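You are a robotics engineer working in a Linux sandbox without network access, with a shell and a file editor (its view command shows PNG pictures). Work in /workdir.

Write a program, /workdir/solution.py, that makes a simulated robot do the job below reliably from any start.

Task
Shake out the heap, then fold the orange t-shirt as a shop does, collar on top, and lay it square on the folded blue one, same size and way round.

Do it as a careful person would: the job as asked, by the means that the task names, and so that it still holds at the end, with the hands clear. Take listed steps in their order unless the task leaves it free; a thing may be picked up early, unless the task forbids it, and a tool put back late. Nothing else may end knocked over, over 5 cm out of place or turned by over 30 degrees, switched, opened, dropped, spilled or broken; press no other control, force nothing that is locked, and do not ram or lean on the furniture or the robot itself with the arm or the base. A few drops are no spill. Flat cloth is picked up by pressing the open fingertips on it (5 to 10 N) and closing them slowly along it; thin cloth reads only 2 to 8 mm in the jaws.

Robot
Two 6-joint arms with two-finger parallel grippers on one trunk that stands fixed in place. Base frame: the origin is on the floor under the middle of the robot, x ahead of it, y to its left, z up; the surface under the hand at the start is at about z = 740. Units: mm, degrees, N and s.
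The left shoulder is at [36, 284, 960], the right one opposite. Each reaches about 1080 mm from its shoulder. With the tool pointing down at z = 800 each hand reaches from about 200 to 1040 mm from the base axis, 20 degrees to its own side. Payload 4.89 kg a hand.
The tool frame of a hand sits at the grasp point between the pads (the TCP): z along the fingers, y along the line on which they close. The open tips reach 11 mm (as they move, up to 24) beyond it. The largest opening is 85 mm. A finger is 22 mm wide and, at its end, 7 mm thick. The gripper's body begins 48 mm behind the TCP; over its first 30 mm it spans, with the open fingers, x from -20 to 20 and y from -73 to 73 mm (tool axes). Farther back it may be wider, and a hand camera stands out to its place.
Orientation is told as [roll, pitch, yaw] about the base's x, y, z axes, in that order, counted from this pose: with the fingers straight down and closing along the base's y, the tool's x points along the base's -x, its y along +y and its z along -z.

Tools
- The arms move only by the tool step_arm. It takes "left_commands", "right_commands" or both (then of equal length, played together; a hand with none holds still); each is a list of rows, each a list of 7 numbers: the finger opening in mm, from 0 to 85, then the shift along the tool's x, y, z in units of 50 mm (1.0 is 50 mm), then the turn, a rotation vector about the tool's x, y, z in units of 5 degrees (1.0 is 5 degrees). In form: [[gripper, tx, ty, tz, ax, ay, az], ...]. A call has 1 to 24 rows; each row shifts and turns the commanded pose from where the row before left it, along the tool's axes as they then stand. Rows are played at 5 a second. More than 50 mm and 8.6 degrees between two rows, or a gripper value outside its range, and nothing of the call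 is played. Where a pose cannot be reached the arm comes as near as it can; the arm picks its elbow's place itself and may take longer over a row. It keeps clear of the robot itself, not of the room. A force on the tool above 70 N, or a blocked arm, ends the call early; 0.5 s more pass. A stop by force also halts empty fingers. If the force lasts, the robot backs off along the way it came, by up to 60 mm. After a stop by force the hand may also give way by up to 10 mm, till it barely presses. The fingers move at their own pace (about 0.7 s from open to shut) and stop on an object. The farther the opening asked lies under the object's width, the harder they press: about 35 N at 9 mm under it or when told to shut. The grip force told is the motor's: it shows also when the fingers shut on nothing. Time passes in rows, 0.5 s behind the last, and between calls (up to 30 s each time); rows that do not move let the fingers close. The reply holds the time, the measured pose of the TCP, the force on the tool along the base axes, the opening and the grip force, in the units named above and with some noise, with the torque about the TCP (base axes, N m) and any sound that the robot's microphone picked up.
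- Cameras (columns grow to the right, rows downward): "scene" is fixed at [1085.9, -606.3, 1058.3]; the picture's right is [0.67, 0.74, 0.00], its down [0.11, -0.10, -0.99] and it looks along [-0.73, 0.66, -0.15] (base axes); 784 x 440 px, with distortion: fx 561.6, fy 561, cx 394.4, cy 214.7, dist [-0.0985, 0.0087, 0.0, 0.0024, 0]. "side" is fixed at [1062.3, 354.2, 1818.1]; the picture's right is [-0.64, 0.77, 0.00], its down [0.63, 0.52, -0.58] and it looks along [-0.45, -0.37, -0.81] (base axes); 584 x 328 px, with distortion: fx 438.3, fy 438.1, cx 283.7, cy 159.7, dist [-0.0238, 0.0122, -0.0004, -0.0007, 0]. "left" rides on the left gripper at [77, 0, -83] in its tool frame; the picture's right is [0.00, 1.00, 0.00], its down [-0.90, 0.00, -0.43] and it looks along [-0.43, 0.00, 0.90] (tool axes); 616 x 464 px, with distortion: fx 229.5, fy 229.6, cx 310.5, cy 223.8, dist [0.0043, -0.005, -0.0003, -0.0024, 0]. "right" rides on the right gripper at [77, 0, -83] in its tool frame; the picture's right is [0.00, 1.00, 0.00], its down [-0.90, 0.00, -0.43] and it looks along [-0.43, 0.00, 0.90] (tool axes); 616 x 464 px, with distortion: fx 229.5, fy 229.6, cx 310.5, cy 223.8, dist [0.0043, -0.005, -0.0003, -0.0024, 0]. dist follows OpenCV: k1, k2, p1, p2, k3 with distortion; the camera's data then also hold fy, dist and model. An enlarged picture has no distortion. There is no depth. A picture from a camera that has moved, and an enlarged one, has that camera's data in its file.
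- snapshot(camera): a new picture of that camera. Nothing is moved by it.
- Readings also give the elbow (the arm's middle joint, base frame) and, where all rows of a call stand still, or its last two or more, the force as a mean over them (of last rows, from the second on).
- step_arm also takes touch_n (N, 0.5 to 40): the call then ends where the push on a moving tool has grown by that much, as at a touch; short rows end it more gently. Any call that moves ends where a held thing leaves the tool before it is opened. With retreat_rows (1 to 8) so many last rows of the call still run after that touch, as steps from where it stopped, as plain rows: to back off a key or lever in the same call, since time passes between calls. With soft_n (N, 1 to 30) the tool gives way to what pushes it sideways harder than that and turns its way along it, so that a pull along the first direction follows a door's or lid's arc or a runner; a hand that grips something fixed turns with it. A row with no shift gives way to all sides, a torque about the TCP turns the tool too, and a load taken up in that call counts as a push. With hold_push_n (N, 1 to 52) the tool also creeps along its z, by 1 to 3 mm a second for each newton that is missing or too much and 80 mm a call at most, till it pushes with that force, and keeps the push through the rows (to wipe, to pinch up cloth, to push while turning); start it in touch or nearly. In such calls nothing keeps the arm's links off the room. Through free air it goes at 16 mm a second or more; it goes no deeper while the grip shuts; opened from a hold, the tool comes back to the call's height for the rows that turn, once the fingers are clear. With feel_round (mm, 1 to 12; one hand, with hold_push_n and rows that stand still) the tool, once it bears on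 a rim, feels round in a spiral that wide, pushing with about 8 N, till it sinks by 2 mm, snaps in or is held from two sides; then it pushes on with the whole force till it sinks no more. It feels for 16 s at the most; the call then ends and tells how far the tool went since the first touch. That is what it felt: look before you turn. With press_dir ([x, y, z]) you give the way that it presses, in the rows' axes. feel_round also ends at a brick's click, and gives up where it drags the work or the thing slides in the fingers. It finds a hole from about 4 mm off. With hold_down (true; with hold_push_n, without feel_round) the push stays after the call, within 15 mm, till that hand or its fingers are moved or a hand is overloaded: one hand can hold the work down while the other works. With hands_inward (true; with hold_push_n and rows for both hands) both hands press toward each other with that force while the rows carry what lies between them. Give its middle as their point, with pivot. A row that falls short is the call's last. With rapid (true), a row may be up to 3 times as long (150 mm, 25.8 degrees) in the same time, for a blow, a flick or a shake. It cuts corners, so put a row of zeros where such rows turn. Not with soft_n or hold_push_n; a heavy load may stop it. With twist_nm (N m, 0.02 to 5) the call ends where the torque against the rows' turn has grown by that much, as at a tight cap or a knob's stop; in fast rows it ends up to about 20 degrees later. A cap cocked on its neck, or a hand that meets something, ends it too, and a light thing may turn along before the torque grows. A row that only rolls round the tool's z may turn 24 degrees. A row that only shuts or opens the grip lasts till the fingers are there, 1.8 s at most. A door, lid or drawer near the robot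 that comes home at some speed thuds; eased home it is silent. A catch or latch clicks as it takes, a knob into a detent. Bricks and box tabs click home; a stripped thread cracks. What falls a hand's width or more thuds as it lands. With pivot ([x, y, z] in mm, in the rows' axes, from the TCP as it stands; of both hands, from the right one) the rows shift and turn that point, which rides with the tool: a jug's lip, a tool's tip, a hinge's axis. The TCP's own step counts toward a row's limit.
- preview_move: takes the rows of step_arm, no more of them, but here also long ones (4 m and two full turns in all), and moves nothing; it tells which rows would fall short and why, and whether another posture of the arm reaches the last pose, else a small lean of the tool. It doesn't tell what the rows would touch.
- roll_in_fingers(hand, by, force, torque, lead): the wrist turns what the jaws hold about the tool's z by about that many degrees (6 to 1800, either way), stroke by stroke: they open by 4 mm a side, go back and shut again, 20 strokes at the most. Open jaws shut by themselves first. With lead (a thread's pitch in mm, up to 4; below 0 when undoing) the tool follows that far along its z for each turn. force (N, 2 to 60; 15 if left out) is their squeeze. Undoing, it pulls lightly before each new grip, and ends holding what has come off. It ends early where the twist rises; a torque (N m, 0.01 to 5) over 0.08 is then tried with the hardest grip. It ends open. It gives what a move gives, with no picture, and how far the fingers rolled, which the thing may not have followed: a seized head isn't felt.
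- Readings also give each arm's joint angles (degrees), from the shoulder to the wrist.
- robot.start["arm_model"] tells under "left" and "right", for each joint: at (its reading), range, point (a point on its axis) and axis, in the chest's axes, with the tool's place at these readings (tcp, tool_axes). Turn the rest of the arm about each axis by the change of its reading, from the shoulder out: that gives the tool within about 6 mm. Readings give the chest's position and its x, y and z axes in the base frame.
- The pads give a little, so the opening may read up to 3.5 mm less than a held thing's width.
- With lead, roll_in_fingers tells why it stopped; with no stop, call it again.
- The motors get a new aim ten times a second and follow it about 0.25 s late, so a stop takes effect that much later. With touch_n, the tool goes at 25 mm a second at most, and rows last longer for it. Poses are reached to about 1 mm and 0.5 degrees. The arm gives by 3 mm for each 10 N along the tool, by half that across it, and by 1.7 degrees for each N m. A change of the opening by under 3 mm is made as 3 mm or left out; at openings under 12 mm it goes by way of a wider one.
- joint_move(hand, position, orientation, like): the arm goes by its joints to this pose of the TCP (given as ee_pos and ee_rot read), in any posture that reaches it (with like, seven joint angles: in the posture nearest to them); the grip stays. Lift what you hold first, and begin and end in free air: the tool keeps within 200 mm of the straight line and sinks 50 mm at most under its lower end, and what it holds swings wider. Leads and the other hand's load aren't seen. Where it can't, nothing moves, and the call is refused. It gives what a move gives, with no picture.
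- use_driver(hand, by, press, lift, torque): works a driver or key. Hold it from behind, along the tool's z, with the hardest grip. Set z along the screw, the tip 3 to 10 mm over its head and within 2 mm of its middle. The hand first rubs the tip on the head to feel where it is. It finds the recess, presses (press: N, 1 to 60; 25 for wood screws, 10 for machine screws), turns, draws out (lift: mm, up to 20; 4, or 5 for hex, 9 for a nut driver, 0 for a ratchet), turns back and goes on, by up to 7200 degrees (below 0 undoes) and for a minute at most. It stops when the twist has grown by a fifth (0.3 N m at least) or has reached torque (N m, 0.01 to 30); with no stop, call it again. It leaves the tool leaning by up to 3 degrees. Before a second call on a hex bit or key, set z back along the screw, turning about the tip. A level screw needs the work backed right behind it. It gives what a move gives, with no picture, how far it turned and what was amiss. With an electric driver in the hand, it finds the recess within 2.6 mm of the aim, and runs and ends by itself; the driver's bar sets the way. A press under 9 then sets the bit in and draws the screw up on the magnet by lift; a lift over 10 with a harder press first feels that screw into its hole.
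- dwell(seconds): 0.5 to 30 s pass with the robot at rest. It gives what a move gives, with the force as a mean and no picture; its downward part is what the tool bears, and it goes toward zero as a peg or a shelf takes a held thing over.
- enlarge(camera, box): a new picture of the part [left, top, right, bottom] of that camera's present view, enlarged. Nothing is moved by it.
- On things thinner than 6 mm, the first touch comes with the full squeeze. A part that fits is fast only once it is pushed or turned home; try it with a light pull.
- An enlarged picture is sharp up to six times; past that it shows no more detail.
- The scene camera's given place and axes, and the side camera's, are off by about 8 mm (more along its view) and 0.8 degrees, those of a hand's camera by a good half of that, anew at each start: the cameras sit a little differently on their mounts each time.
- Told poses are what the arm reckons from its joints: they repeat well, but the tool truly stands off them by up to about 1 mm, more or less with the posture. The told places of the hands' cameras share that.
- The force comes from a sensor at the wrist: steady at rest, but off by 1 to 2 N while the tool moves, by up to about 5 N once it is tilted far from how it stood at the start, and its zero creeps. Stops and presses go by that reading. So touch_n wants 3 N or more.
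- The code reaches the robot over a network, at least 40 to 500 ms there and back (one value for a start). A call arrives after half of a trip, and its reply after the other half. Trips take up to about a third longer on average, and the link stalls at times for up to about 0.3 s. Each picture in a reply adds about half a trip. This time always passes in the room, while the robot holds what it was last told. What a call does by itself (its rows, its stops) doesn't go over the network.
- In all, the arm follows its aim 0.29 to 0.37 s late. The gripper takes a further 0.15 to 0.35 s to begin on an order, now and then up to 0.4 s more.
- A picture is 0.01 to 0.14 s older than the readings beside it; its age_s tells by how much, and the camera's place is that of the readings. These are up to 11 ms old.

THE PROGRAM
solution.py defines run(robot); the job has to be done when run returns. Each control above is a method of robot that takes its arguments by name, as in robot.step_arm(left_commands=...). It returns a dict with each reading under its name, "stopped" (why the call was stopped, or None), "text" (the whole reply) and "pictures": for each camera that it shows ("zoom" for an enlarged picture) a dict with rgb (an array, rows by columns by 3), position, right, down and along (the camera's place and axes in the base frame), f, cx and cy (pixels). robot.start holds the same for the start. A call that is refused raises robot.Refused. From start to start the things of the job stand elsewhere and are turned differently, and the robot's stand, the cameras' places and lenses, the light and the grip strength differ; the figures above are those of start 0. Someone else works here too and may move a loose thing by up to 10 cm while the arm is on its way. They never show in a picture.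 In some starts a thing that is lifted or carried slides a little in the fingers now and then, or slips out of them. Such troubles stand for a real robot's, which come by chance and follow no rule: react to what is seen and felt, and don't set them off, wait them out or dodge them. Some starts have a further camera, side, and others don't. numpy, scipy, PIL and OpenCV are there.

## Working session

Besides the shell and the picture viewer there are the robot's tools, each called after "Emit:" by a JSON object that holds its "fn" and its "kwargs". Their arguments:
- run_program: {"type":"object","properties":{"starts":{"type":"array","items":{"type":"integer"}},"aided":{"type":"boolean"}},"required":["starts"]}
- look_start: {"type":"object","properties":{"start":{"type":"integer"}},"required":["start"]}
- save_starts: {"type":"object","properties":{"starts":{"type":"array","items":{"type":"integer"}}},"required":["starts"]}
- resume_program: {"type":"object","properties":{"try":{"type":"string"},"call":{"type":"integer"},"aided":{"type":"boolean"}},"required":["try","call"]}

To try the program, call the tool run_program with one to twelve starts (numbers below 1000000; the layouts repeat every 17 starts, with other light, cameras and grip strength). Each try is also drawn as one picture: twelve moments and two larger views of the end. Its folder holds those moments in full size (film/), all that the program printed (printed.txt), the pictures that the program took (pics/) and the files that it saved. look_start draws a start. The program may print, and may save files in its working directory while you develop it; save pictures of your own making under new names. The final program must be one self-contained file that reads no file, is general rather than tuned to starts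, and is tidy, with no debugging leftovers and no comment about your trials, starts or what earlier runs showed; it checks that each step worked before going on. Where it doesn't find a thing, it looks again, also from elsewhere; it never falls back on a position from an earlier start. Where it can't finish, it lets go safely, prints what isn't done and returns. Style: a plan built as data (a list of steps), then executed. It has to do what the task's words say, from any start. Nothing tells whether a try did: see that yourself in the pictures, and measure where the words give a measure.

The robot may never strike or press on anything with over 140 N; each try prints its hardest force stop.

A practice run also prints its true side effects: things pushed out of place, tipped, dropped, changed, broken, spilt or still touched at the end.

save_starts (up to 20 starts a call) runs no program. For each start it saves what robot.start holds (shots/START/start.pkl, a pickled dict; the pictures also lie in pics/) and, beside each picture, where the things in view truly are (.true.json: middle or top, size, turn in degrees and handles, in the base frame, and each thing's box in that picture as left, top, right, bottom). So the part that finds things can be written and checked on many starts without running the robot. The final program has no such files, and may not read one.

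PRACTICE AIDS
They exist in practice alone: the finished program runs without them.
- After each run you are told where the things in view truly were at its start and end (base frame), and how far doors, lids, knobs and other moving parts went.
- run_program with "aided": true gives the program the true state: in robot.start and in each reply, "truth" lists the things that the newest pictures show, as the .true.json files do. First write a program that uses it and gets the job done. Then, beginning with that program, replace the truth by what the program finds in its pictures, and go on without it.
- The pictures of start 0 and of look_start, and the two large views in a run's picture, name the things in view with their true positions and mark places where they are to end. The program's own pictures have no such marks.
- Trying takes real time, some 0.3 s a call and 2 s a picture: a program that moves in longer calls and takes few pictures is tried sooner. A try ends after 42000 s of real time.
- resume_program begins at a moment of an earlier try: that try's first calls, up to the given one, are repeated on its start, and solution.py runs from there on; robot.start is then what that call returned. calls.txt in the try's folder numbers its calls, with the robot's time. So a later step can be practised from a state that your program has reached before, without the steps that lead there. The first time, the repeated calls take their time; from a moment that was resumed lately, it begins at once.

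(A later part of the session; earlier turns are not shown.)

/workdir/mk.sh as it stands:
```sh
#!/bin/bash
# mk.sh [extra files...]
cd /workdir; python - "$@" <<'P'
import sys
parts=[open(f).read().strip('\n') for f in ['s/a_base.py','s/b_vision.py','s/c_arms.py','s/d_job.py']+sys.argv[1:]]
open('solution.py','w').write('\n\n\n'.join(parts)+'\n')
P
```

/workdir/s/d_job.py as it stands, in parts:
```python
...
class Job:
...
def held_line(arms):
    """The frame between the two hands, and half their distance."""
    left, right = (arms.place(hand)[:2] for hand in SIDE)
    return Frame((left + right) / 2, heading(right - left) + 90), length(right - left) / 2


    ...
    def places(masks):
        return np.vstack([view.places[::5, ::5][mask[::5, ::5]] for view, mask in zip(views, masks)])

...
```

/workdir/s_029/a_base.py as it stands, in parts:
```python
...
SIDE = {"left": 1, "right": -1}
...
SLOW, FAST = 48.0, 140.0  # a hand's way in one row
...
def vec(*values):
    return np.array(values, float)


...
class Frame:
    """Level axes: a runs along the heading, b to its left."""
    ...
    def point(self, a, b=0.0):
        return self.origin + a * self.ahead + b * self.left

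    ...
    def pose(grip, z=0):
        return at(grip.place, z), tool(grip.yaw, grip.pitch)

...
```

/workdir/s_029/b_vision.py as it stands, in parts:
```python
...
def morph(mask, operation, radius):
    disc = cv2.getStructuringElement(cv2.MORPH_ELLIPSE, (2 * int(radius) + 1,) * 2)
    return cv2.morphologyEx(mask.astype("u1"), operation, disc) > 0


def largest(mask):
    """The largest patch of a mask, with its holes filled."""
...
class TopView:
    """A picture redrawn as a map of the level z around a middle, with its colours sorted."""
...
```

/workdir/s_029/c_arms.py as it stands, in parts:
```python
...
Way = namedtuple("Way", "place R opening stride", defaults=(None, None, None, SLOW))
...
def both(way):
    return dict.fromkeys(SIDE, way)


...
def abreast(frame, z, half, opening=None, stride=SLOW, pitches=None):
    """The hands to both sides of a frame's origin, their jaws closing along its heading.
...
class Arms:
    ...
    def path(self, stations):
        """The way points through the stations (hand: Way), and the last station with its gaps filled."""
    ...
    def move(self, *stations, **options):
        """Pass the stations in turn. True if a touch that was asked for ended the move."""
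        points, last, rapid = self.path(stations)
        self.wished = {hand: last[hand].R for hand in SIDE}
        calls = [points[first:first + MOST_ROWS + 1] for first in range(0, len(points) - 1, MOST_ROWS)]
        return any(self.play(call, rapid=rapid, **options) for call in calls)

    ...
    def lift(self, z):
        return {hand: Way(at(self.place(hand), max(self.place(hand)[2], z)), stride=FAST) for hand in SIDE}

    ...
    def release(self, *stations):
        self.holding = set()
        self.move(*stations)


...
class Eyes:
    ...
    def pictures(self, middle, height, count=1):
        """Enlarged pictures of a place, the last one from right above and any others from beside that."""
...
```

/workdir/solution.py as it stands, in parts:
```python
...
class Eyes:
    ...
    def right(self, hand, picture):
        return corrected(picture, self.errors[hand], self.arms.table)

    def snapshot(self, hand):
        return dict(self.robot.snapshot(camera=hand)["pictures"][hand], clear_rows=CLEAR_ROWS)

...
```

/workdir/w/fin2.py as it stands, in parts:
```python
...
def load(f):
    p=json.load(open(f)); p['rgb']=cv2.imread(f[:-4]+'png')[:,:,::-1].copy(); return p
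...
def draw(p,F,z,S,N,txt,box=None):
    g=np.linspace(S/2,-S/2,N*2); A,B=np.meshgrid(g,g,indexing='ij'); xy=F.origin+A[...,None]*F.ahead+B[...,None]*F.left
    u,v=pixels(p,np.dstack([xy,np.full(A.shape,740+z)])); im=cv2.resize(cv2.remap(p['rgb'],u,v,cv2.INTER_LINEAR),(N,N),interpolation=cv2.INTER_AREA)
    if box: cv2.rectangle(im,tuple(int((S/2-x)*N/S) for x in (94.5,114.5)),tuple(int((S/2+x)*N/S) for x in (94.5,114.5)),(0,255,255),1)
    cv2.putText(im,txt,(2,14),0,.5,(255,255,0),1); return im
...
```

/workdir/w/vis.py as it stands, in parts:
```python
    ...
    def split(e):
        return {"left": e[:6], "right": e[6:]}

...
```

View /workdir/w/o.jpg

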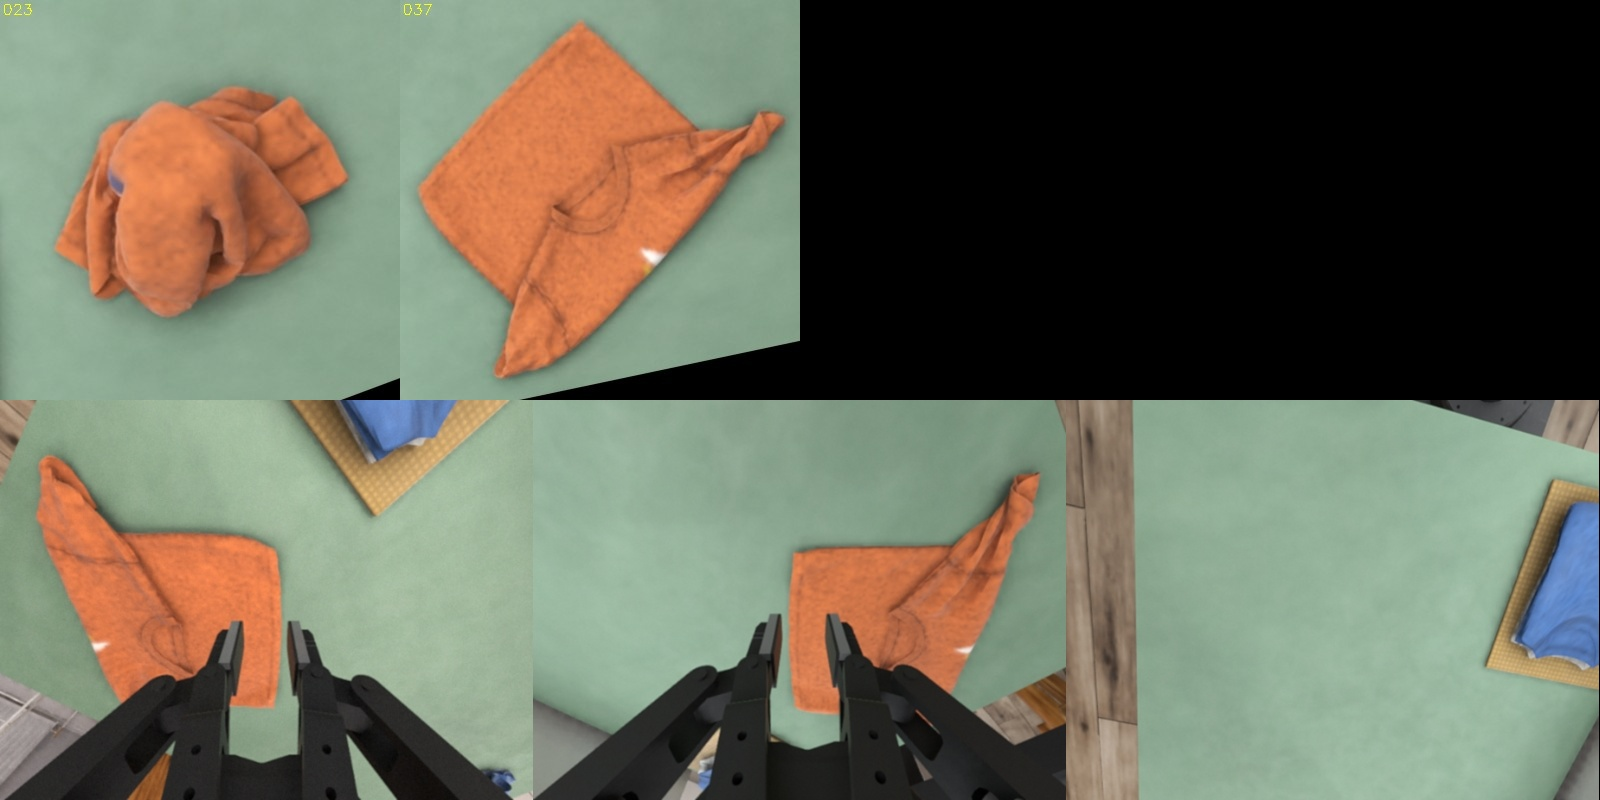

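```bash
cd /workdir; cat w/dry2.py | head -70; sed -n 20,60p runs/028_start347/calls.txt | tr '\n' ';'; ls runs/028_start347/pics | grep png | tr '\n' ' '
```

```text
# kinematic dry run with recorded pictures: dry2.py START...
import sys,pickle,json,glob,os,time
src=open('/workdir/solution.py').read()
IMS=[]
def one(s):
    G={}; exec(compile(src,'solution.py','exec'),G); globals().update({k:v for k,v in G.items() if not k.startswith('__')})
    f=[f for f in sorted(glob.glob(f'/workdir/runs/0*_start{s}/survey.pkl'))][-1]; d=pickle.load(open(f,'rb'))
    shots=d if isinstance(d,list) else [(h,d['start']['pictures'][h]) for h in SIDE]+[(h,v[h]) for v in d['views'] for h in SIDE]
    st=pickle.load(open(f'/workdir/shots/{s%17}/start.pkl','rb')); T={}; st['pictures'].update(shots[:2])
    for f in glob.glob(f'/workdir/shots/{s%17}/pics/*.true.json'):
        for t in json.load(open(f))['things']: T[t['name']]=t
    B=T.get('folded blue t-shirt'); O=T['orange t-shirt']
    L=[dict(p,position=np.array(p['position'])-740*UP) for p in pickle.load(open('/workdir/runs/010_start3/looks.pkl','rb'))]
    def moved(p,A,Bf):
        R=turned((Bf.heading-A.heading)*UP); q=dict(p,position=R@(p['position']-at(A.origin,0))+at(Bf.origin,0))
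        for k in ('right','down','along'): q[k]=R@np.array(p[k])
        return q
    class R:
        start=st
        class Refused(Exception): pass
        def __init__(s):
            s.r=dict(st); s.t=0; s.n=0; s.q=list(shots[2:]); s.stage=s.look=0; s.bad={}
            s.p={h:(np.array(st[h+'_ee_pos']),Rotation.from_euler('xyz',st[h+'_ee_rot'],degrees=True).as_matrix()@tool(0)) for h in SIDE}
        def step_arm(s,rapid=False,touch_n=None,**kw):
            n=len(kw['left_commands']); assert 0<n<=24; stop=None
            for i in range(n):
                for h in s.p:
                    r=np.array(kw[h+'_commands'][i]); p,Q=s.p[h]; k=3 if rapid else 1
                    assert np.linalg.norm(r[1:4])<=k and np.linalg.norm(r[4:])*5<=8.6*k,r
                    s.p[h]=(p+Q@r[1:4]*50,Q@turned(r[4:]*5)); s.r[h+'_grip_width']=max(r[0],3.)
                tp={h:(p+24*Q[:,2]-740*UP,Q) for h,(p,Q) in s.p.items()}
                g=gap(tp); S=[stretch(h,*tp[h]) for h in tp]
                if g<30 or max(S)>812 or min(S)<168 or not all(reaches(h,*tp[h]) or stretch(h,*tp[h])>800 for h in tp): s.bad.setdefault((s.stage,s.n),[]).append((round(g),round(min(S)),round(max(S))))
                s.t+=.2
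                if touch_n==6 and min(tp[h][0][2] for h in tp)<0 or touch_n==3.5 and length(tp['left'][0]-tp['right'][0])>430: stop='touch'; break
            s.t+=.7; s.n+=1
            for h,(p,Q) in s.p.items():
                s.r[h+'_ee_pos']=p.tolist(); s.r[h+'_ee_rot']=Rotation.from_matrix(Q@tool(0)).as_euler('xyz',degrees=True).tolist()
            s.r.update(time_s=round(s.t,1),stopped=stop,text=''); return dict(s.r)
        def snapshot(s,camera):
            s.t+=.3
            if s.q: h,p=s.q.pop(0); assert h==camera; return {'pictures':{camera:p}}
            return {'pictures':{camera:dict(st['pictures'][camera],position=[5000,0,0])}}
        def enlarge(s,camera,box): s.t+=.3; return {'pictures':{'zoom':st['pictures'][camera]}}
    rob=R(); J=[]
    rel=Arms.release
    def release(self,*a): rel(self,*a); rob.stage+=1; rob.look=min(rob.look+1,rob.cap)
    def cap(k,st):
        def f(job,*a): rob.cap=k; st.action(job,*a)
        return st._replace(action=f)
    G['PLAN']=[cap(k,st) for k,st in zip((0,1,2,2,3,4,5,6,6),PLAN)]
    Arms.release=release
    def measure_pile(job,middle):
        nonlocal B; B=B or dict(centre=middle.round().tolist(),yaw=-134)
        if 0: print('  find blue',middle.round(),B['centre'],'table',round(job.arms.table,1),{h:e.round(1).tolist() for h,e in job.eyes.errors.items()})
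        J.append(job); pics(job.eyes,middle,440,2); job.pile=Box(Frame(B['centre'],B['yaw']+90),229,189); job.pile_top=50
    Job.measure_pile=measure_pile
    pics=Eyes.pictures
    oc=np.array(O['own_corners'])[:,:2]
    def pictures(self,middle,height,count=1):
        pics(self,middle,height,count); job=J[0]; i=rob.stage=rob.look
        if i==0: print('  heap',middle.round(),O['centre'],'work',job.work.origin,job.work.heading,'awk',round(awkwardness(job.work))); return [moved(L[0],Frame((581,33),heading(vec(82,-187))),Frame(oc[3],heading(oc[2]-oc[3])))]
        if i==6: return [moved(L[6],Frame((465,240),-1),job.pile.frame)]
        return [moved(L[i],Frame((590,-140),45),job.work)]
    Eyes.pictures=pictures
    G['MOST_SETBACKS']=0
    take=Job.take
    def take_(job,grips,*a):
        if rob.stage in (2,4,5): print('   ',rob.stage,grips and {h:(round(length(g.place-SHOULDER[h][:2])),round(wrap(g.yaw-job.work.heading)),g.pitch) for h,g in grips.items()},end='')
        take(job,grips,*a)
20 25.5 s step_arm;21 25.5 s snapshot;22 25.6 s snapshot;23 32.9 s step_arm;24 35.2 s step_arm;25 41.2 s step_arm;26 43.9 s step_arm;27 47.4 s step_arm;28 49.3 s step_arm;29 51.8 s step_arm;30 51.9 s enlarge;31 54.2 s step_arm;32 54.2 s snapshot;33 54.3 s snapshot;34 61.6 s step_arm;35 64.3 s step_arm;36 67.5 s step_arm;37 69.4 s step_arm;38 71.7 s step_arm;39 71.8 s enlarge;40 74.5 s step_arm;41 74.6 s snapshot;42 74.7 s snapshot;43 78.6 s step_arm;44 80.5 s step_arm;45 81.8 s step_arm;46 84.3 s step_arm;47 86.6 s step_arm;48 86.7 s enlarge;49 89.2 s step_arm;50 89.2 s snapshot;51 89.3 s snapshot;52 96.6 s step_arm;53 98.9 s step_arm;54 100.2 s step_arm;55 102.9 s step_arm;56 105.3 s step_arm;57 105.3 s enlarge;58 107.6 s step_arm;59 107.6 s snapshot;60 107.7 s snapshot;000_left.png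 000_right.png 000_scene.png 000_side.png 002_left.png 003_right.png 005_left.png 006_right.png 009_left.png 010_right.png 017_zoom.png 019_zoom.png 022_zoom.png 024_left.png 025_right.png 036_zoom.png 039_left.png 040_right.png 048_zoom.png 051_left.png 052_right.png 060_zoom.png 062_left.png 063_right.png 071_zoom.png 073_left.png 074_right.png 082_zoom.png 084_left.png 085_right.png 093_zoom.png 095_zoom.png 097_zoom.png 099_left.png 100_right.png 104_left.png 105_right.png 110_zoom.png 
```

```bash
cd /workdir; cat > w/probe.py <<'P'
def run(robot):
    print({k: v for k, v in robot.start.items() if k not in ('pictures', 'arm_model', 'text', 'truth')})
    for c in ('scene', 'side', 'left', 'right'):
        try: robot.snapshot(camera=c)
        except Exception as e: print(e)
P
cp w/probe.py solution.py
```

```text
(no output)
```

Emit:
{"fn": "resume_program", "kwargs": {"try": "029_start353", "call": 35}}

```text
start 353: the program ran to its end; ended at 65 s after 4 calls; force stops 0; side effects: boat tee is still touched; picture: runs/030_start353/film.png
truly, at the start (base frame, mm): orange t-shirt middle [679.0, -181.0, 772.0], its own corners (two of the hem, then the upper outer ends) [[602.0, -164.0, 741.0], [674.0, -176.0, 741.0], [700.0, -289.0, 741.0], [647.0, -92.0, 741.0]], the middle of its top edge [754.0, -225.0, 745.0], 20% lying open; folded blue t-shirt middle [536.0, 96.0, 779.0], turned -88.0 degrees; folded white t-shirt middle [547.0, 101.0, 758.0], turned -90.0 degrees; wicker mat middle [541.0, 100.0, 744.0], turned -89.0 degrees
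truly, at the end (base frame, mm): orange t-shirt middle [552.0, -412.0, 870.0], its own corners (two of the hem, then the upper outer ends) [[460.0, -299.0, 1071.0], [659.0, -513.0, 1078.0], [704.0, -539.0, 748.0], [387.0, -276.0, 757.0]], the middle of its top edge [547.0, -436.0, 744.0], 21% lying open
truly, parts that move: coffee mill crank turns from 0 (shut) to 360 (open) degrees: -0 at the start, -0 to -0 on the way, -0 at the end
{'stopped': None, 'time_s': 64.0, 'left_ee_pos': [461.4, -316.4, 1099.0], 'left_ee_rot': [-0.8, -2.8, -44.6], 'left_wrist_force': [0.7, -1.2, 0.1], 'left_ft_torque': [0.05, 0.02, -0.02], 'left_grip_width': 4.5, 'left_finger_force': 11.5, 'left_joint angles': [52.1, 54.2, 0.0, 16.8, 73.9, 89.6, 7.5], 'left_elbow': [266.1, 144.0, 1207.9], 'right_ee_pos': [653.5, -508.6, 1099.4], 'right_ee_rot': [0.3, 0.1, 135.1], 'right_wrist_force': [-0.2, 0.4, 0.5], 'right_ft_torque': [0.04, 0.08, -0.01], 'right_grip_width': 3.1, 'right_finger_force': 35.5, 'right_joint angles': [-21.2, 12.9, 0.0, 81.9, 94.8, 90.3, -156.3], 'right_elbow': [150.9, -448.0, 1374.0], "left joints allow a turn about the tool's z of": [180.0, -160.0], "right joints allow a turn about the tool's z of": [330.0, -10.0], 'chest position': [-0.2, -0.1, 959.9], 'chest axes': [[1.0, 0.0, 0.0], [0.0, 1.0, 0.0], [0.0, 0.0, 1.0]]}
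```

Emit:
{"fn": "resume_program", "kwargs": {"try": "029_start353", "call": 36}}

```text
start 353: the program ran to its end; ended at 69 s after 4 calls; force stops 0; side effects: boat tee is still touched; picture: runs/031_start353/film.png
truly, at the start (base frame, mm): orange t-shirt middle [679.0, -181.0, 772.0], its own corners (two of the hem, then the upper outer ends) [[602.0, -164.0, 741.0], [674.0, -176.0, 741.0], [700.0, -289.0, 741.0], [647.0, -92.0, 741.0]], the middle of its top edge [754.0, -225.0, 745.0], 20% lying open; folded blue t-shirt middle [536.0, 96.0, 779.0], turned -88.0 degrees; folded white t-shirt middle [547.0, 101.0, 758.0], turned -90.0 degrees; wicker mat middle [541.0, 100.0, 744.0], turned -89.0 degrees
truly, at the end (base frame, mm): orange t-shirt middle [672.0, -292.0, 744.0], its own corners (two of the hem, then the upper outer ends) [[719.0, -33.0, 743.0], [924.0, -250.0, 747.0], [769.0, -502.0, 748.0], [438.0, -216.0, 758.0]], the middle of its top edge [541.0, -431.0, 742.0], 92% lying open; folded white t-shirt middle [547.0, 101.0, 758.0], turned -90.0 degrees; folded blue t-shirt middle [536.0, 96.0, 779.0], turned -88.0 degrees; wicker mat middle [541.0, 100.0, 744.0], turned -89.0 degrees
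{'stopped': None, 'time_s': 68.0, 'left_ee_pos': [725.3, -50.9, 768.6], 'left_ee_rot': [0.1, 0.0, -44.7], 'left_wrist_force': [0.7, -1.4, 2.4], 'left_ft_torque': [0.01, -0.01, 0.0], 'left_grip_width': 4.5, 'left_finger_force': 11.5, 'left_joint angles': [25.9, 57.0, 0.0, 60.5, 117.5, 90.1, -18.8], 'left_elbow': [378.1, 258.0, 1191.9], 'right_ee_pos': [918.2, -245.5, 767.6], 'right_ee_rot': [0.3, 0.1, 135.1], 'right_wrist_force': [-0.6, 0.4, 1.2], 'right_ft_torque': [0.08, 0.04, 0.0], 'right_grip_width': 3.1, 'right_finger_force': 35.5, 'right_joint angles': [2.8, 67.1, 0.0, 39.9, 107.0, 90.3, -132.3], 'right_elbow': [450.9, -394.0, 1125.0], "left joints allow a turn about the tool's z of": [150.0, -190.0], "right joints allow a turn about the tool's z of": [300.0, -40.0], 'chest position': [-0.2, -0.1, 959.9], 'chest axes': [[1.0, 0.0, 0.0], [0.0, 1.0, 0.0], [0.0, 0.0, 1.0]]}
```

Emit:
{"fn": "resume_program", "kwargs": {"try": "029_start353", "call": 37}}

```text
start 353: the program ran to its end; ended at 72 s after 4 calls; force stops 0; side effects: boat tee is still touched; picture: runs/032_start353/film.png
truly, at the start (base frame, mm): orange t-shirt middle [679.0, -181.0, 772.0], its own corners (two of the hem, then the upper outer ends) [[602.0, -164.0, 741.0], [674.0, -176.0, 741.0], [700.0, -289.0, 741.0], [647.0, -92.0, 741.0]], the middle of its top edge [754.0, -225.0, 745.0], 20% lying open; folded blue t-shirt middle [536.0, 96.0, 779.0], turned -88.0 degrees; folded white t-shirt middle [547.0, 101.0, 758.0], turned -90.0 degrees; wicker mat middle [541.0, 100.0, 744.0], turned -89.0 degrees
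truly, at the end (base frame, mm): orange t-shirt middle [674.0, -292.0, 752.0], its own corners (two of the hem, then the upper outer ends) [[725.0, -39.0, 793.0], [931.0, -256.0, 806.0], [769.0, -501.0, 748.0], [440.0, -215.0, 758.0]], the middle of its top edge [541.0, -430.0, 742.0], 92% lying open; folded blue t-shirt middle [536.0, 96.0, 779.0], turned -88.0 degrees; folded white t-shirt middle [547.0, 101.0, 758.0], turned -90.0 degrees; wicker mat middle [541.0, 100.0, 744.0], turned -89.0 degrees
{'stopped': None, 'time_s': 70.8, 'left_ee_pos': [718.7, -45.8, 828.7], 'left_ee_rot': [0.1, 0.0, -44.7], 'left_wrist_force': [0.7, -0.9, -0.1], 'left_ft_torque': [0.01, 0.01, 0.02], 'left_grip_width': 30.5, 'left_finger_force': 0.1, 'left_joint angles': [25.7, 51.8, 0.0, 61.1, 112.9, 90.1, -18.9], 'left_elbow': [358.1, 269.0, 1222.9], 'right_ee_pos': [923.9, -250.5, 827.7], 'right_ee_rot': [0.3, 0.1, 135.1], 'right_wrist_force': [0.0, 0.6, 0.5], 'right_ft_torque': [-0.01, 0.12, -0.01], 'right_grip_width': 30.0, 'right_finger_force': 0.1, 'right_joint angles': [2.4, 65.0, 0.0, 35.2, 100.0, 90.3, -132.6], 'right_elbow': [444.9, -397.0, 1139.0], "left joints allow a turn about the tool's z of": [150.0, -190.0], "right joints allow a turn about the tool's z of": [300.0, -40.0], 'chest position': [-0.2, -0.1, 959.9], 'chest axes': [[1.0, 0.0, 0.0], [0.0, 1.0, 0.0], [0.0, 0.0, 1.0]]}
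```

Emit:
{"fn": "resume_program", "kwargs": {"try": "029_start353", "call": 38}}

```text
start 353: the program ran to its end; ended at 73 s after 4 calls; force stops 1, the hardest at 112 N; side effects: boat tee on the floor; picture: runs/033_start353/film.png
truly, at the start (base frame, mm): orange t-shirt middle [679.0, -181.0, 772.0], its own corners (two of the hem, then the upper outer ends) [[602.0, -164.0, 741.0], [674.0, -176.0, 741.0], [700.0, -289.0, 741.0], [647.0, -92.0, 741.0]], the middle of its top edge [754.0, -225.0, 745.0], 20% lying open; folded blue t-shirt middle [536.0, 96.0, 779.0], turned -88.0 degrees; folded white t-shirt middle [547.0, 101.0, 758.0], turned -90.0 degrees; wicker mat middle [541.0, 100.0, 744.0], turned -89.0 degrees
truly, at the end (base frame, mm): orange t-shirt middle [284.0, 988.0, 12.0], its own corners (two of the hem, then the upper outer ends) [[84.0, 1018.0, 7.0], [208.0, 860.0, 10.0], [442.0, 853.0, 1.0], [198.0, 1190.0, 9.0]], the middle of its top edge [293.0, 1019.0, 2.0], 49% lying open; folded blue t-shirt middle [536.0, 96.0, 779.0], turned -88.0 degrees; folded white t-shirt middle [547.0, 101.0, 758.0], turned -90.0 degrees; wicker mat middle [541.0, 100.0, 744.0], turned -89.0 degrees; coffee mill crank middle [1020.0, 346.0, 1023.0], turned to -0.0 degrees (shut 0.0, open 360.0)
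truly, parts that move: coffee mill crank turns from 0 (shut) to 360 (open) degrees: -0 at the start, -0 to -0 on the way, -0 at the end; odds and ends drawer slides from 0 (shut) to 435 (open) mm: 0 at the start, 0 to 0 on the way, 0 at the end
{'stopped': 'stopped in row 5 (right hand): the force on the tool passed its limit at 112 N (the readings are from after the stop); the commanded pose is now the measured one', 'time_s': 72.5, 'left_ee_pos': [599.5, 203.4, 1047.7], 'left_ee_rot': [-1.8, -3.9, -23.8], 'left_wrist_force': [-1.9, -1.9, 3.7], 'left_ft_torque': [0.21, -0.14, 0.01], 'left_grip_width': 84.8, 'left_finger_force': 0.5, 'left_joint angles': [7.1, 9.7, 0.0, 94.6, 107.4, 87.0, -16.7], 'left_elbow': [130.1, 404.0, 1378.9], 'right_ee_pos': [811.5, -240.2, 1083.1], 'right_ee_rot': [0.9, -2.2, 82.3], 'right_wrist_force': [-1.2, -1.4, 2.8], 'right_ft_torque': [0.17, -0.1, -0.01], 'right_grip_width': 79.2, 'right_finger_force': 2.3, 'right_joint angles': [2.8, 40.3, 0.0, 43.8, 83.5, 87.7, -79.5], 'right_elbow': [333.9, -399.0, 1284.0], "left joints allow a turn about the tool's z of": [150.0, -190.0], "right joints allow a turn about the tool's z of": [250.0, -90.0], 'chest position': [-2.6, -1.1, 960.1], 'chest axes': [[1.0, 0.0001, 0.0027], [-0.0001, 1.0, 0.0012], [-0.0027, -0.0012, 1.0]], 'stops so far': '1, the hardest at 112 N', 'stopped in row 5 (right hand)': 'the force on the tool passed its limit at 112 N (the readings are from after the stop); the commanded pose is now the measured one'}
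```

```bash
cd /workdir; cp solution_029.py solution.py; ls runs/03[012]_start353/pics | tr '\n' ' '; python - <<'P'
import cv2,numpy as np,glob
rows=[]
for r in ('030','031','032'):
    d=f'/workdir/runs/{r}_start353/pics/'
    ims=[cv2.imread(sorted(glob.glob(d+f'*_{c}.png'))[-1]) for c in ('left','right','scene')]
    ims=[cv2.resize(ims[0][150:420,150:470],(480,405)),cv2.resize(ims[1][150:420,150:470],(480,405)),cv2.resize(ims[2],(640,405))]
    rows.append(np.hstack(ims))
cv2.imwrite('/workdir/w/o.jpg',np.vstack(rows)); print('drawn')
P
```

```text
runs/030_start353/pics: 046_scene.json 046_scene.png 047_side.json 047_side.png 048_left.json 048_left.png 049_right.json 049_right.png  runs/031_start353/pics: 049_scene.json 049_scene.png 050_side.json 050_side.png 051_left.json 051_left.png 052_right.json 052_right.png  runs/032_start353/pics: 050_scene.json 050_scene.png 051_side.json 051_side.png 052_left.json 052_left.png 053_right.json 053_right.png drawn
```

View /workdir/w/o.jpg

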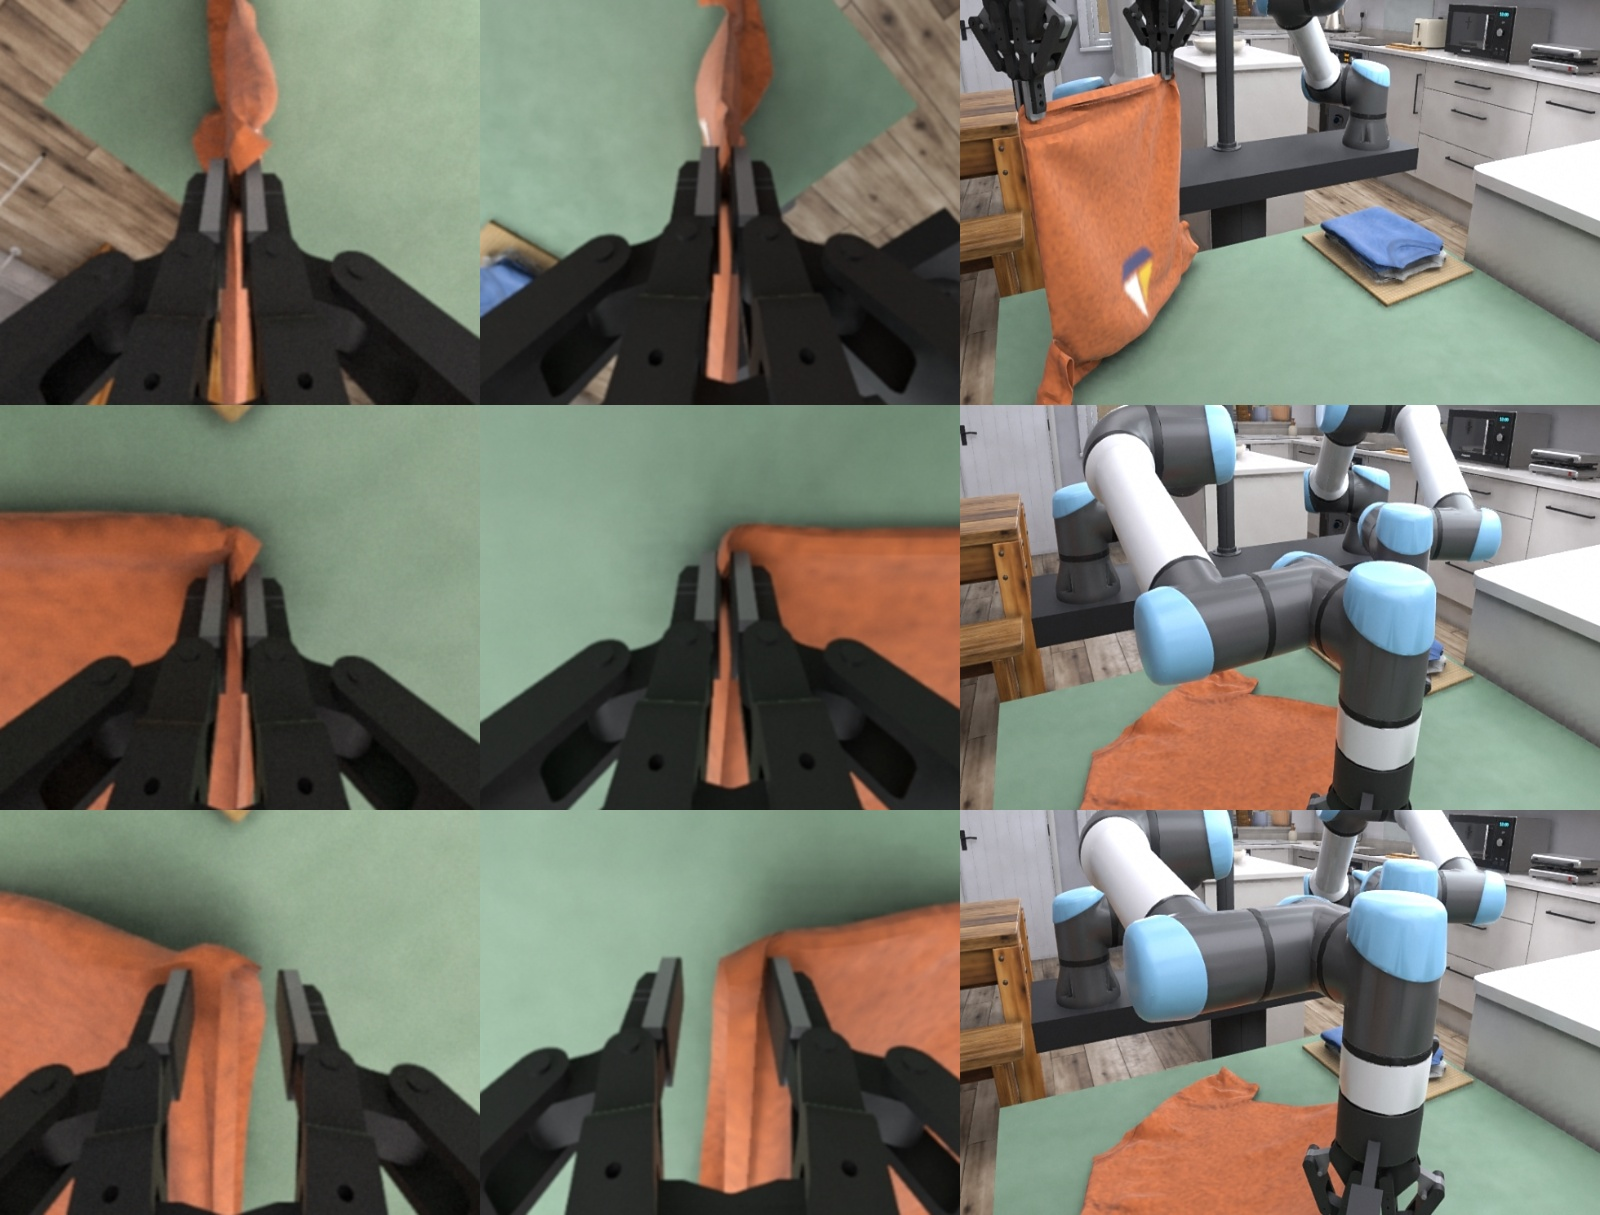

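```bash
cd /workdir; cat > w/l4.py <<'P'
# l4.py N run_start:first:count ...: rows of zoom pictures (orange looks only)
import sys; a=sys.argv[1:]; exec(open('/workdir/w/fin2.py').read().split("if __name__")[0])
N=int(a[0]); ims=[]
for spec in a[1:]:
    name,first,count=spec.split(':'); r,s=name.split('_'); k=[]
    for f in sorted(glob.glob(f'/workdir/runs/{r}_start{s}/pics/*zoom.json'),key=lambda f:int(os.path.basename(f).split('_')[0])):
        p=load(f); v=TopView(p,vec(700,-100),800,750,5.); m=largest(morph(v.orange,cv2.MORPH_OPEN,1))
        if m.sum()<600 or v.blue.sum()>1100 and p['position'][2]<1240: continue
        q=v.places[m]; c=(q.min(0)+q.max(0))/2; k.append((p,c,max(np.ptp(q,axis=0).max()*1.12,330),os.path.basename(f).split('_')[0]))
        if len(k)>=int(first)+int(count): break
    ims+=[draw(p,Frame(c,0),8,S,N,f'{s}:{n}') for p,c,S,n in k[int(first):]]
W=1600//N; ims+=[ims[0]*0]*(-len(ims)%W); cv2.imwrite('/workdir/w/o.jpg',np.vstack([np.hstack(ims[i:i+W]) for i in range(0,len(ims),W)])[:,:,::-1],[1,90]); print('drawn')
P
python w/l4.py 266 028_344:0:3 029_352:0:3 029_361:0:6 029_356:1:3 029_354:1:3 029_359:1:4 029_358:1:2
```

```text
drawn
```

View /workdir/w/o.jpg

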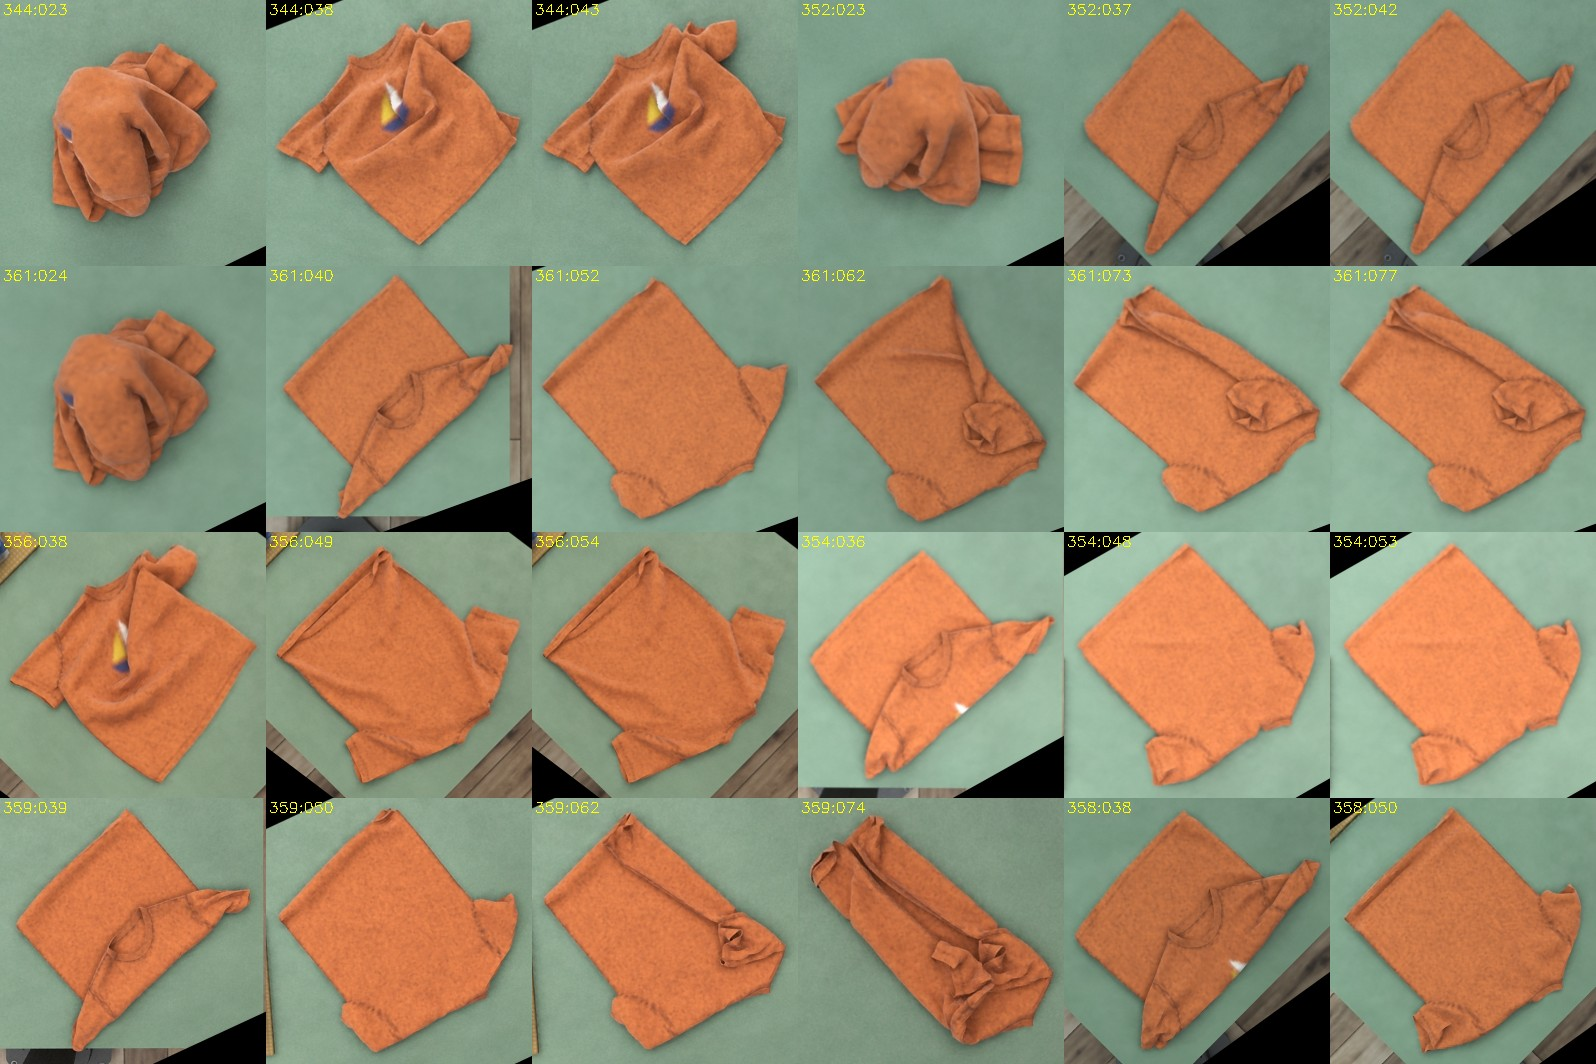

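```bash
cd /workdir; cat > s/x7.py <<'P'
def show(arms, tag):
    r = arms.robot.snapshot(camera='right')
    t = next((t for t in r.get('truth') or [] if t['name'].startswith('orange')), {})
    R = arms.reading
    print(tag, 't', R['time_s'], R['stopped'] and R['stopped'][:60], [arms.pose(h)[0].round().tolist() for h in SIDE], [R[h + '_grip_width'] for h in SIDE],
          [R[h + '_wrist_force'] for h in SIDE], 'corners', t.get('own_corners', [])[:2])
def run(robot):
    arms = Arms(robot)
    arms.aim = {h: w._replace(opening=0.0 if robot.start[h + '_grip_width'] < 10 else 30.0) for h, w in arms.aim.items()}
    F, half = held_line(arms)
    trial(arms, F, half)
P
cat > /tmp/t.py <<'P'
def trial(arms, F, half):
    arms.release(both(Way(opening=30))); show(arms, 'open')
    arms.move(abreast(F, 65, half - 4)); show(arms, 'up inward')
    arms.move(arms.lift(170)); show(arms, '170')
    arms.move(both(Way(opening=85))); show(arms, 'wide')
    arms.move(abreast(F, 100, half - 4, stride=FAST), abreast(F, 100, half - 4, stride=FAST), abreast(F, 200, half - 4, stride=FAST), abreast(F, 200, half - 4, stride=FAST), abreast(F, 100, half - 4, stride=FAST)); show(arms, 'shaken')
P
./mk.sh s/x7.py /tmp/t.py
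```

```text
(no output)
```

Emit:
{"fn": "resume_program", "kwargs": {"try": "029_start353", "call": 36, "aided": true}}

```text
start 353: the program ran to its end; ended at 81 s after 10 calls; force stops 0; side effects: none; picture: runs/034_start353/film.png
truly, at the start (base frame, mm): orange t-shirt middle [679.0, -181.0, 772.0], its own corners (two of the hem, then the upper outer ends) [[602.0, -164.0, 741.0], [674.0, -176.0, 741.0], [700.0, -289.0, 741.0], [647.0, -92.0, 741.0]], the middle of its top edge [754.0, -225.0, 745.0], 20% lying open; folded blue t-shirt middle [536.0, 96.0, 779.0], turned -88.0 degrees; folded white t-shirt middle [547.0, 101.0, 758.0], turned -90.0 degrees; wicker mat middle [541.0, 100.0, 744.0], turned -89.0 degrees
truly, at the end (base frame, mm): orange t-shirt middle [672.0, -292.0, 744.0], its own corners (two of the hem, then the upper outer ends) [[713.0, -22.0, 745.0], [936.0, -239.0, 742.0], [769.0, -502.0, 748.0], [437.0, -216.0, 758.0]], the middle of its top edge [541.0, -431.0, 742.0], 93% lying open; folded blue t-shirt middle [536.0, 96.0, 779.0], turned -88.0 degrees; folded white t-shirt middle [547.0, 101.0, 758.0], turned -90.0 degrees; wicker mat middle [541.0, 100.0, 744.0], turned -89.0 degrees
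open t 70.5 None [[725.0, -52.0, 4.0], [918.0, -246.0, 4.0]] [30.5, 30.0] [[-0.5, -0.4, 0.6], [0.1, -0.1, 0.9]] corners [[712.0, -43.0, 741.0], [927.0, -253.0, 745.0]]
up inward t 72.7 None [[727.0, -54.0, 65.0], [916.0, -242.0, 65.0]] [30.5, 30.0] [[0.7, -0.3, 0.2], [0.5, -0.8, 0.9]] corners [[713.0, -22.0, 745.0], [936.0, -239.0, 742.0]]
170 t 74.8 None [[728.0, -55.0, 169.0], [915.0, -243.0, 170.0]] [30.5, 30.0] [[0.9, -0.7, 0.8], [0.9, -0.8, 0.4]] corners [[713.0, -22.0, 745.0], [936.0, -239.0, 742.0]]
wide t 77.8 None [[727.0, -54.0, 170.0], [915.0, -243.0, 170.0]] [84.8, 85.1] [[0.4, -0.4, 0.5], [1.1, -0.7, 0.6]] corners [[713.0, -22.0, 745.0], [936.0, -239.0, 742.0]]
shaken t 80.7 None [[727.0, -54.0, 100.0], [916.0, -242.0, 100.0]] [84.8, 85.1] [[0.2, 0.1, 1.2], [0.4, -0.2, 0.5]] corners [[713.0, -22.0, 745.0], [936.0, -239.0, 742.0]]
```

```bash
cd /workdir; cat > /tmp/t.py <<'P'
def trial(arms, F, half):
    if arms.aim['left'].opening == 0:
        arms.release(both(Way(opening=30)), abreast(F, 65, half - 5)); show(arms, 'up inward, no pause')
        arms.move(arms.lift(170)); show(arms, '170')
    else:
        arms.move(arms.lift(120)); show(arms, '120')
        print(arms.move(abreast(F, 120, half + 40, stride=10), touch_n=6)); show(arms, 'guard')
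        arms.move(abreast(F, 120, half - 25)); show(arms, 'slack')
        print(arms.move(abreast(F, 120, half + 40, stride=10), touch_n=6)); show(arms, 'guard')
    eyes = Eyes(arms.robot, arms); eyes.errors = dict.fromkeys(SIDE, np.zeros(6)); eyes.pictures(F.point(-200), 640)
P
./mk.sh s/x7.py /tmp/t.py
```

```text
(no output)
```

Emit:
{"fn": "resume_program", "kwargs": {"try": "029_start353", "call": 36, "aided": true}}

```text
start 353: the program ran to its end; ended at 77 s after 6 calls; force stops 0; side effects: none; picture: runs/035_start353/film.png
truly, at the start (base frame, mm): orange t-shirt middle [679.0, -181.0, 772.0], its own corners (two of the hem, then the upper outer ends) [[602.0, -164.0, 741.0], [674.0, -176.0, 741.0], [700.0, -289.0, 741.0], [647.0, -92.0, 741.0]], the middle of its top edge [754.0, -225.0, 745.0], 20% lying open; folded blue t-shirt middle [536.0, 96.0, 779.0], turned -88.0 degrees; folded white t-shirt middle [547.0, 101.0, 758.0], turned -90.0 degrees; wicker mat middle [541.0, 100.0, 744.0], turned -89.0 degrees
truly, at the end (base frame, mm): orange t-shirt middle [672.0, -292.0, 744.0], its own corners (two of the hem, then the upper outer ends) [[719.0, -36.0, 742.0], [931.0, -240.0, 742.0], [769.0, -502.0, 748.0], [437.0, -216.0, 758.0]], the middle of its top edge [541.0, -431.0, 742.0], 93% lying open
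up inward, no pause t 70.7 None [[728.0, -55.0, 64.0], [915.0, -241.0, 65.0]] [30.5, 30.0] [[0.0, -0.5, 0.9], [0.8, -0.6, 0.8]] corners [[719.0, -36.0, 742.0], [931.0, -240.0, 742.0]]
170 t 72.7 None [[729.0, -54.0, 168.0], [915.0, -242.0, 170.0]] [30.5, 30.0] [[0.6, -0.6, 0.9], [0.5, 0.0, 1.2]] corners [[719.0, -36.0, 742.0], [931.0, -240.0, 742.0]]
```

Emit:
{"fn": "resume_program", "kwargs": {"try": "029_start353", "call": 37, "aided": true}}

```text
start 353: the program ran to its end; ended at 82 s after 10 calls; force stops 0; side effects: none; picture: runs/036_start353/film.png
truly, at the start (base frame, mm): orange t-shirt middle [679.0, -181.0, 772.0], its own corners (two of the hem, then the upper outer ends) [[602.0, -164.0, 741.0], [674.0, -176.0, 741.0], [700.0, -289.0, 741.0], [647.0, -92.0, 741.0]], the middle of its top edge [754.0, -225.0, 745.0], 20% lying open; folded blue t-shirt middle [536.0, 96.0, 779.0], turned -88.0 degrees; folded white t-shirt middle [547.0, 101.0, 758.0], turned -90.0 degrees; wicker mat middle [541.0, 100.0, 744.0], turned -89.0 degrees
truly, at the end (base frame, mm): orange t-shirt middle [708.0, -262.0, 746.0], its own corners (two of the hem, then the upper outer ends) [[729.0, -50.0, 742.0], [946.0, -200.0, 745.0], [801.0, -471.0, 748.0], [483.0, -174.0, 758.0]], the middle of its top edge [576.0, -398.0, 742.0], 85% lying open
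120 t 72.0 None [[719.0, -46.0, 121.0], [924.0, -250.0, 121.0]] [30.5, 30.0] [[1.0, -0.4, 0.0], [0.3, -0.1, 0.8]] corners [[725.0, -35.0, 847.0], [932.0, -257.0, 864.0]]
True
guard t 74.1 stopped in row 4 (right hand): the force on the tool changed [[706.0, -33.0, 122.0], [937.0, -263.0, 119.0]] [30.5, 30.0] [[3.8, -3.9, 0.6], [-2.2, 3.0, 0.1]] corners [[716.0, -40.0, 853.0], [943.0, -269.0, 867.0]]
slack t 75.3 None [[735.0, -62.0, 119.0], [907.0, -235.0, 120.0]] [30.5, 30.0] [[0.3, -0.5, 0.4], [0.9, -0.9, 0.0]] corners [[729.0, -50.0, 742.0], [945.0, -200.0, 745.0]]
False
guard t 78.8 None [[689.0, -16.0, 119.0], [953.0, -279.0, 121.0]] [30.5, 30.0] [[0.7, -0.9, 0.0], [0.3, -0.5, 0.6]] corners [[729.0, -50.0, 742.0], [946.0, -200.0, 745.0]]
```

```bash
cd /workdir; cp solution_029.py solution.py; python - <<'P'
import cv2,numpy as np,glob
a=[cv2.resize(cv2.imread(sorted(glob.glob(f'/workdir/runs/{r}_start353/pics/*zoom.png'))[-1]),(533,400)) for r in ('035','036')]
a.append(cv2.resize(cv2.imread(sorted(glob.glob('/workdir/runs/034_start353/pics/*right.png'))[-1]),(533,400)))
cv2.imwrite('/workdir/w/o.jpg',np.hstack(a)); print('drawn')
P
grep -n "half + 8" -r s_012 s_016 s_018 s_020 s_021 s_023 | cut -c1-190
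```

```text
drawn
s_012/d_job.py:130:    job.arms.release(both(Way(opening=opening)), abreast(frame.moved(way[-1][0]), 65, half + 8))
s_016/d_job.py:143:    job.arms.release(both(Way(opening=opening)), abreast(frame.moved(way[-1][0]), 65, half + 8))
s_018/d_job.py:148:    job.arms.release(both(Way(opening=opening)), abreast(frame.moved(way[-1][0]), 65, half + 8))
s_020/d_job.py:149:    job.arms.release(both(Way(opening=opening)), abreast(frame.moved(way[-1][0]), 65, half + 8))
s_021/d_job.py:149:    job.arms.release(both(Way(opening=opening)), abreast(frame.moved(way[-1][0]), 65, half + 8))
s_023/d_job.py:150:    job.arms.release(both(Way(opening=opening)), abreast(frame.moved(way[-1][0]), 65, half + 8))
```

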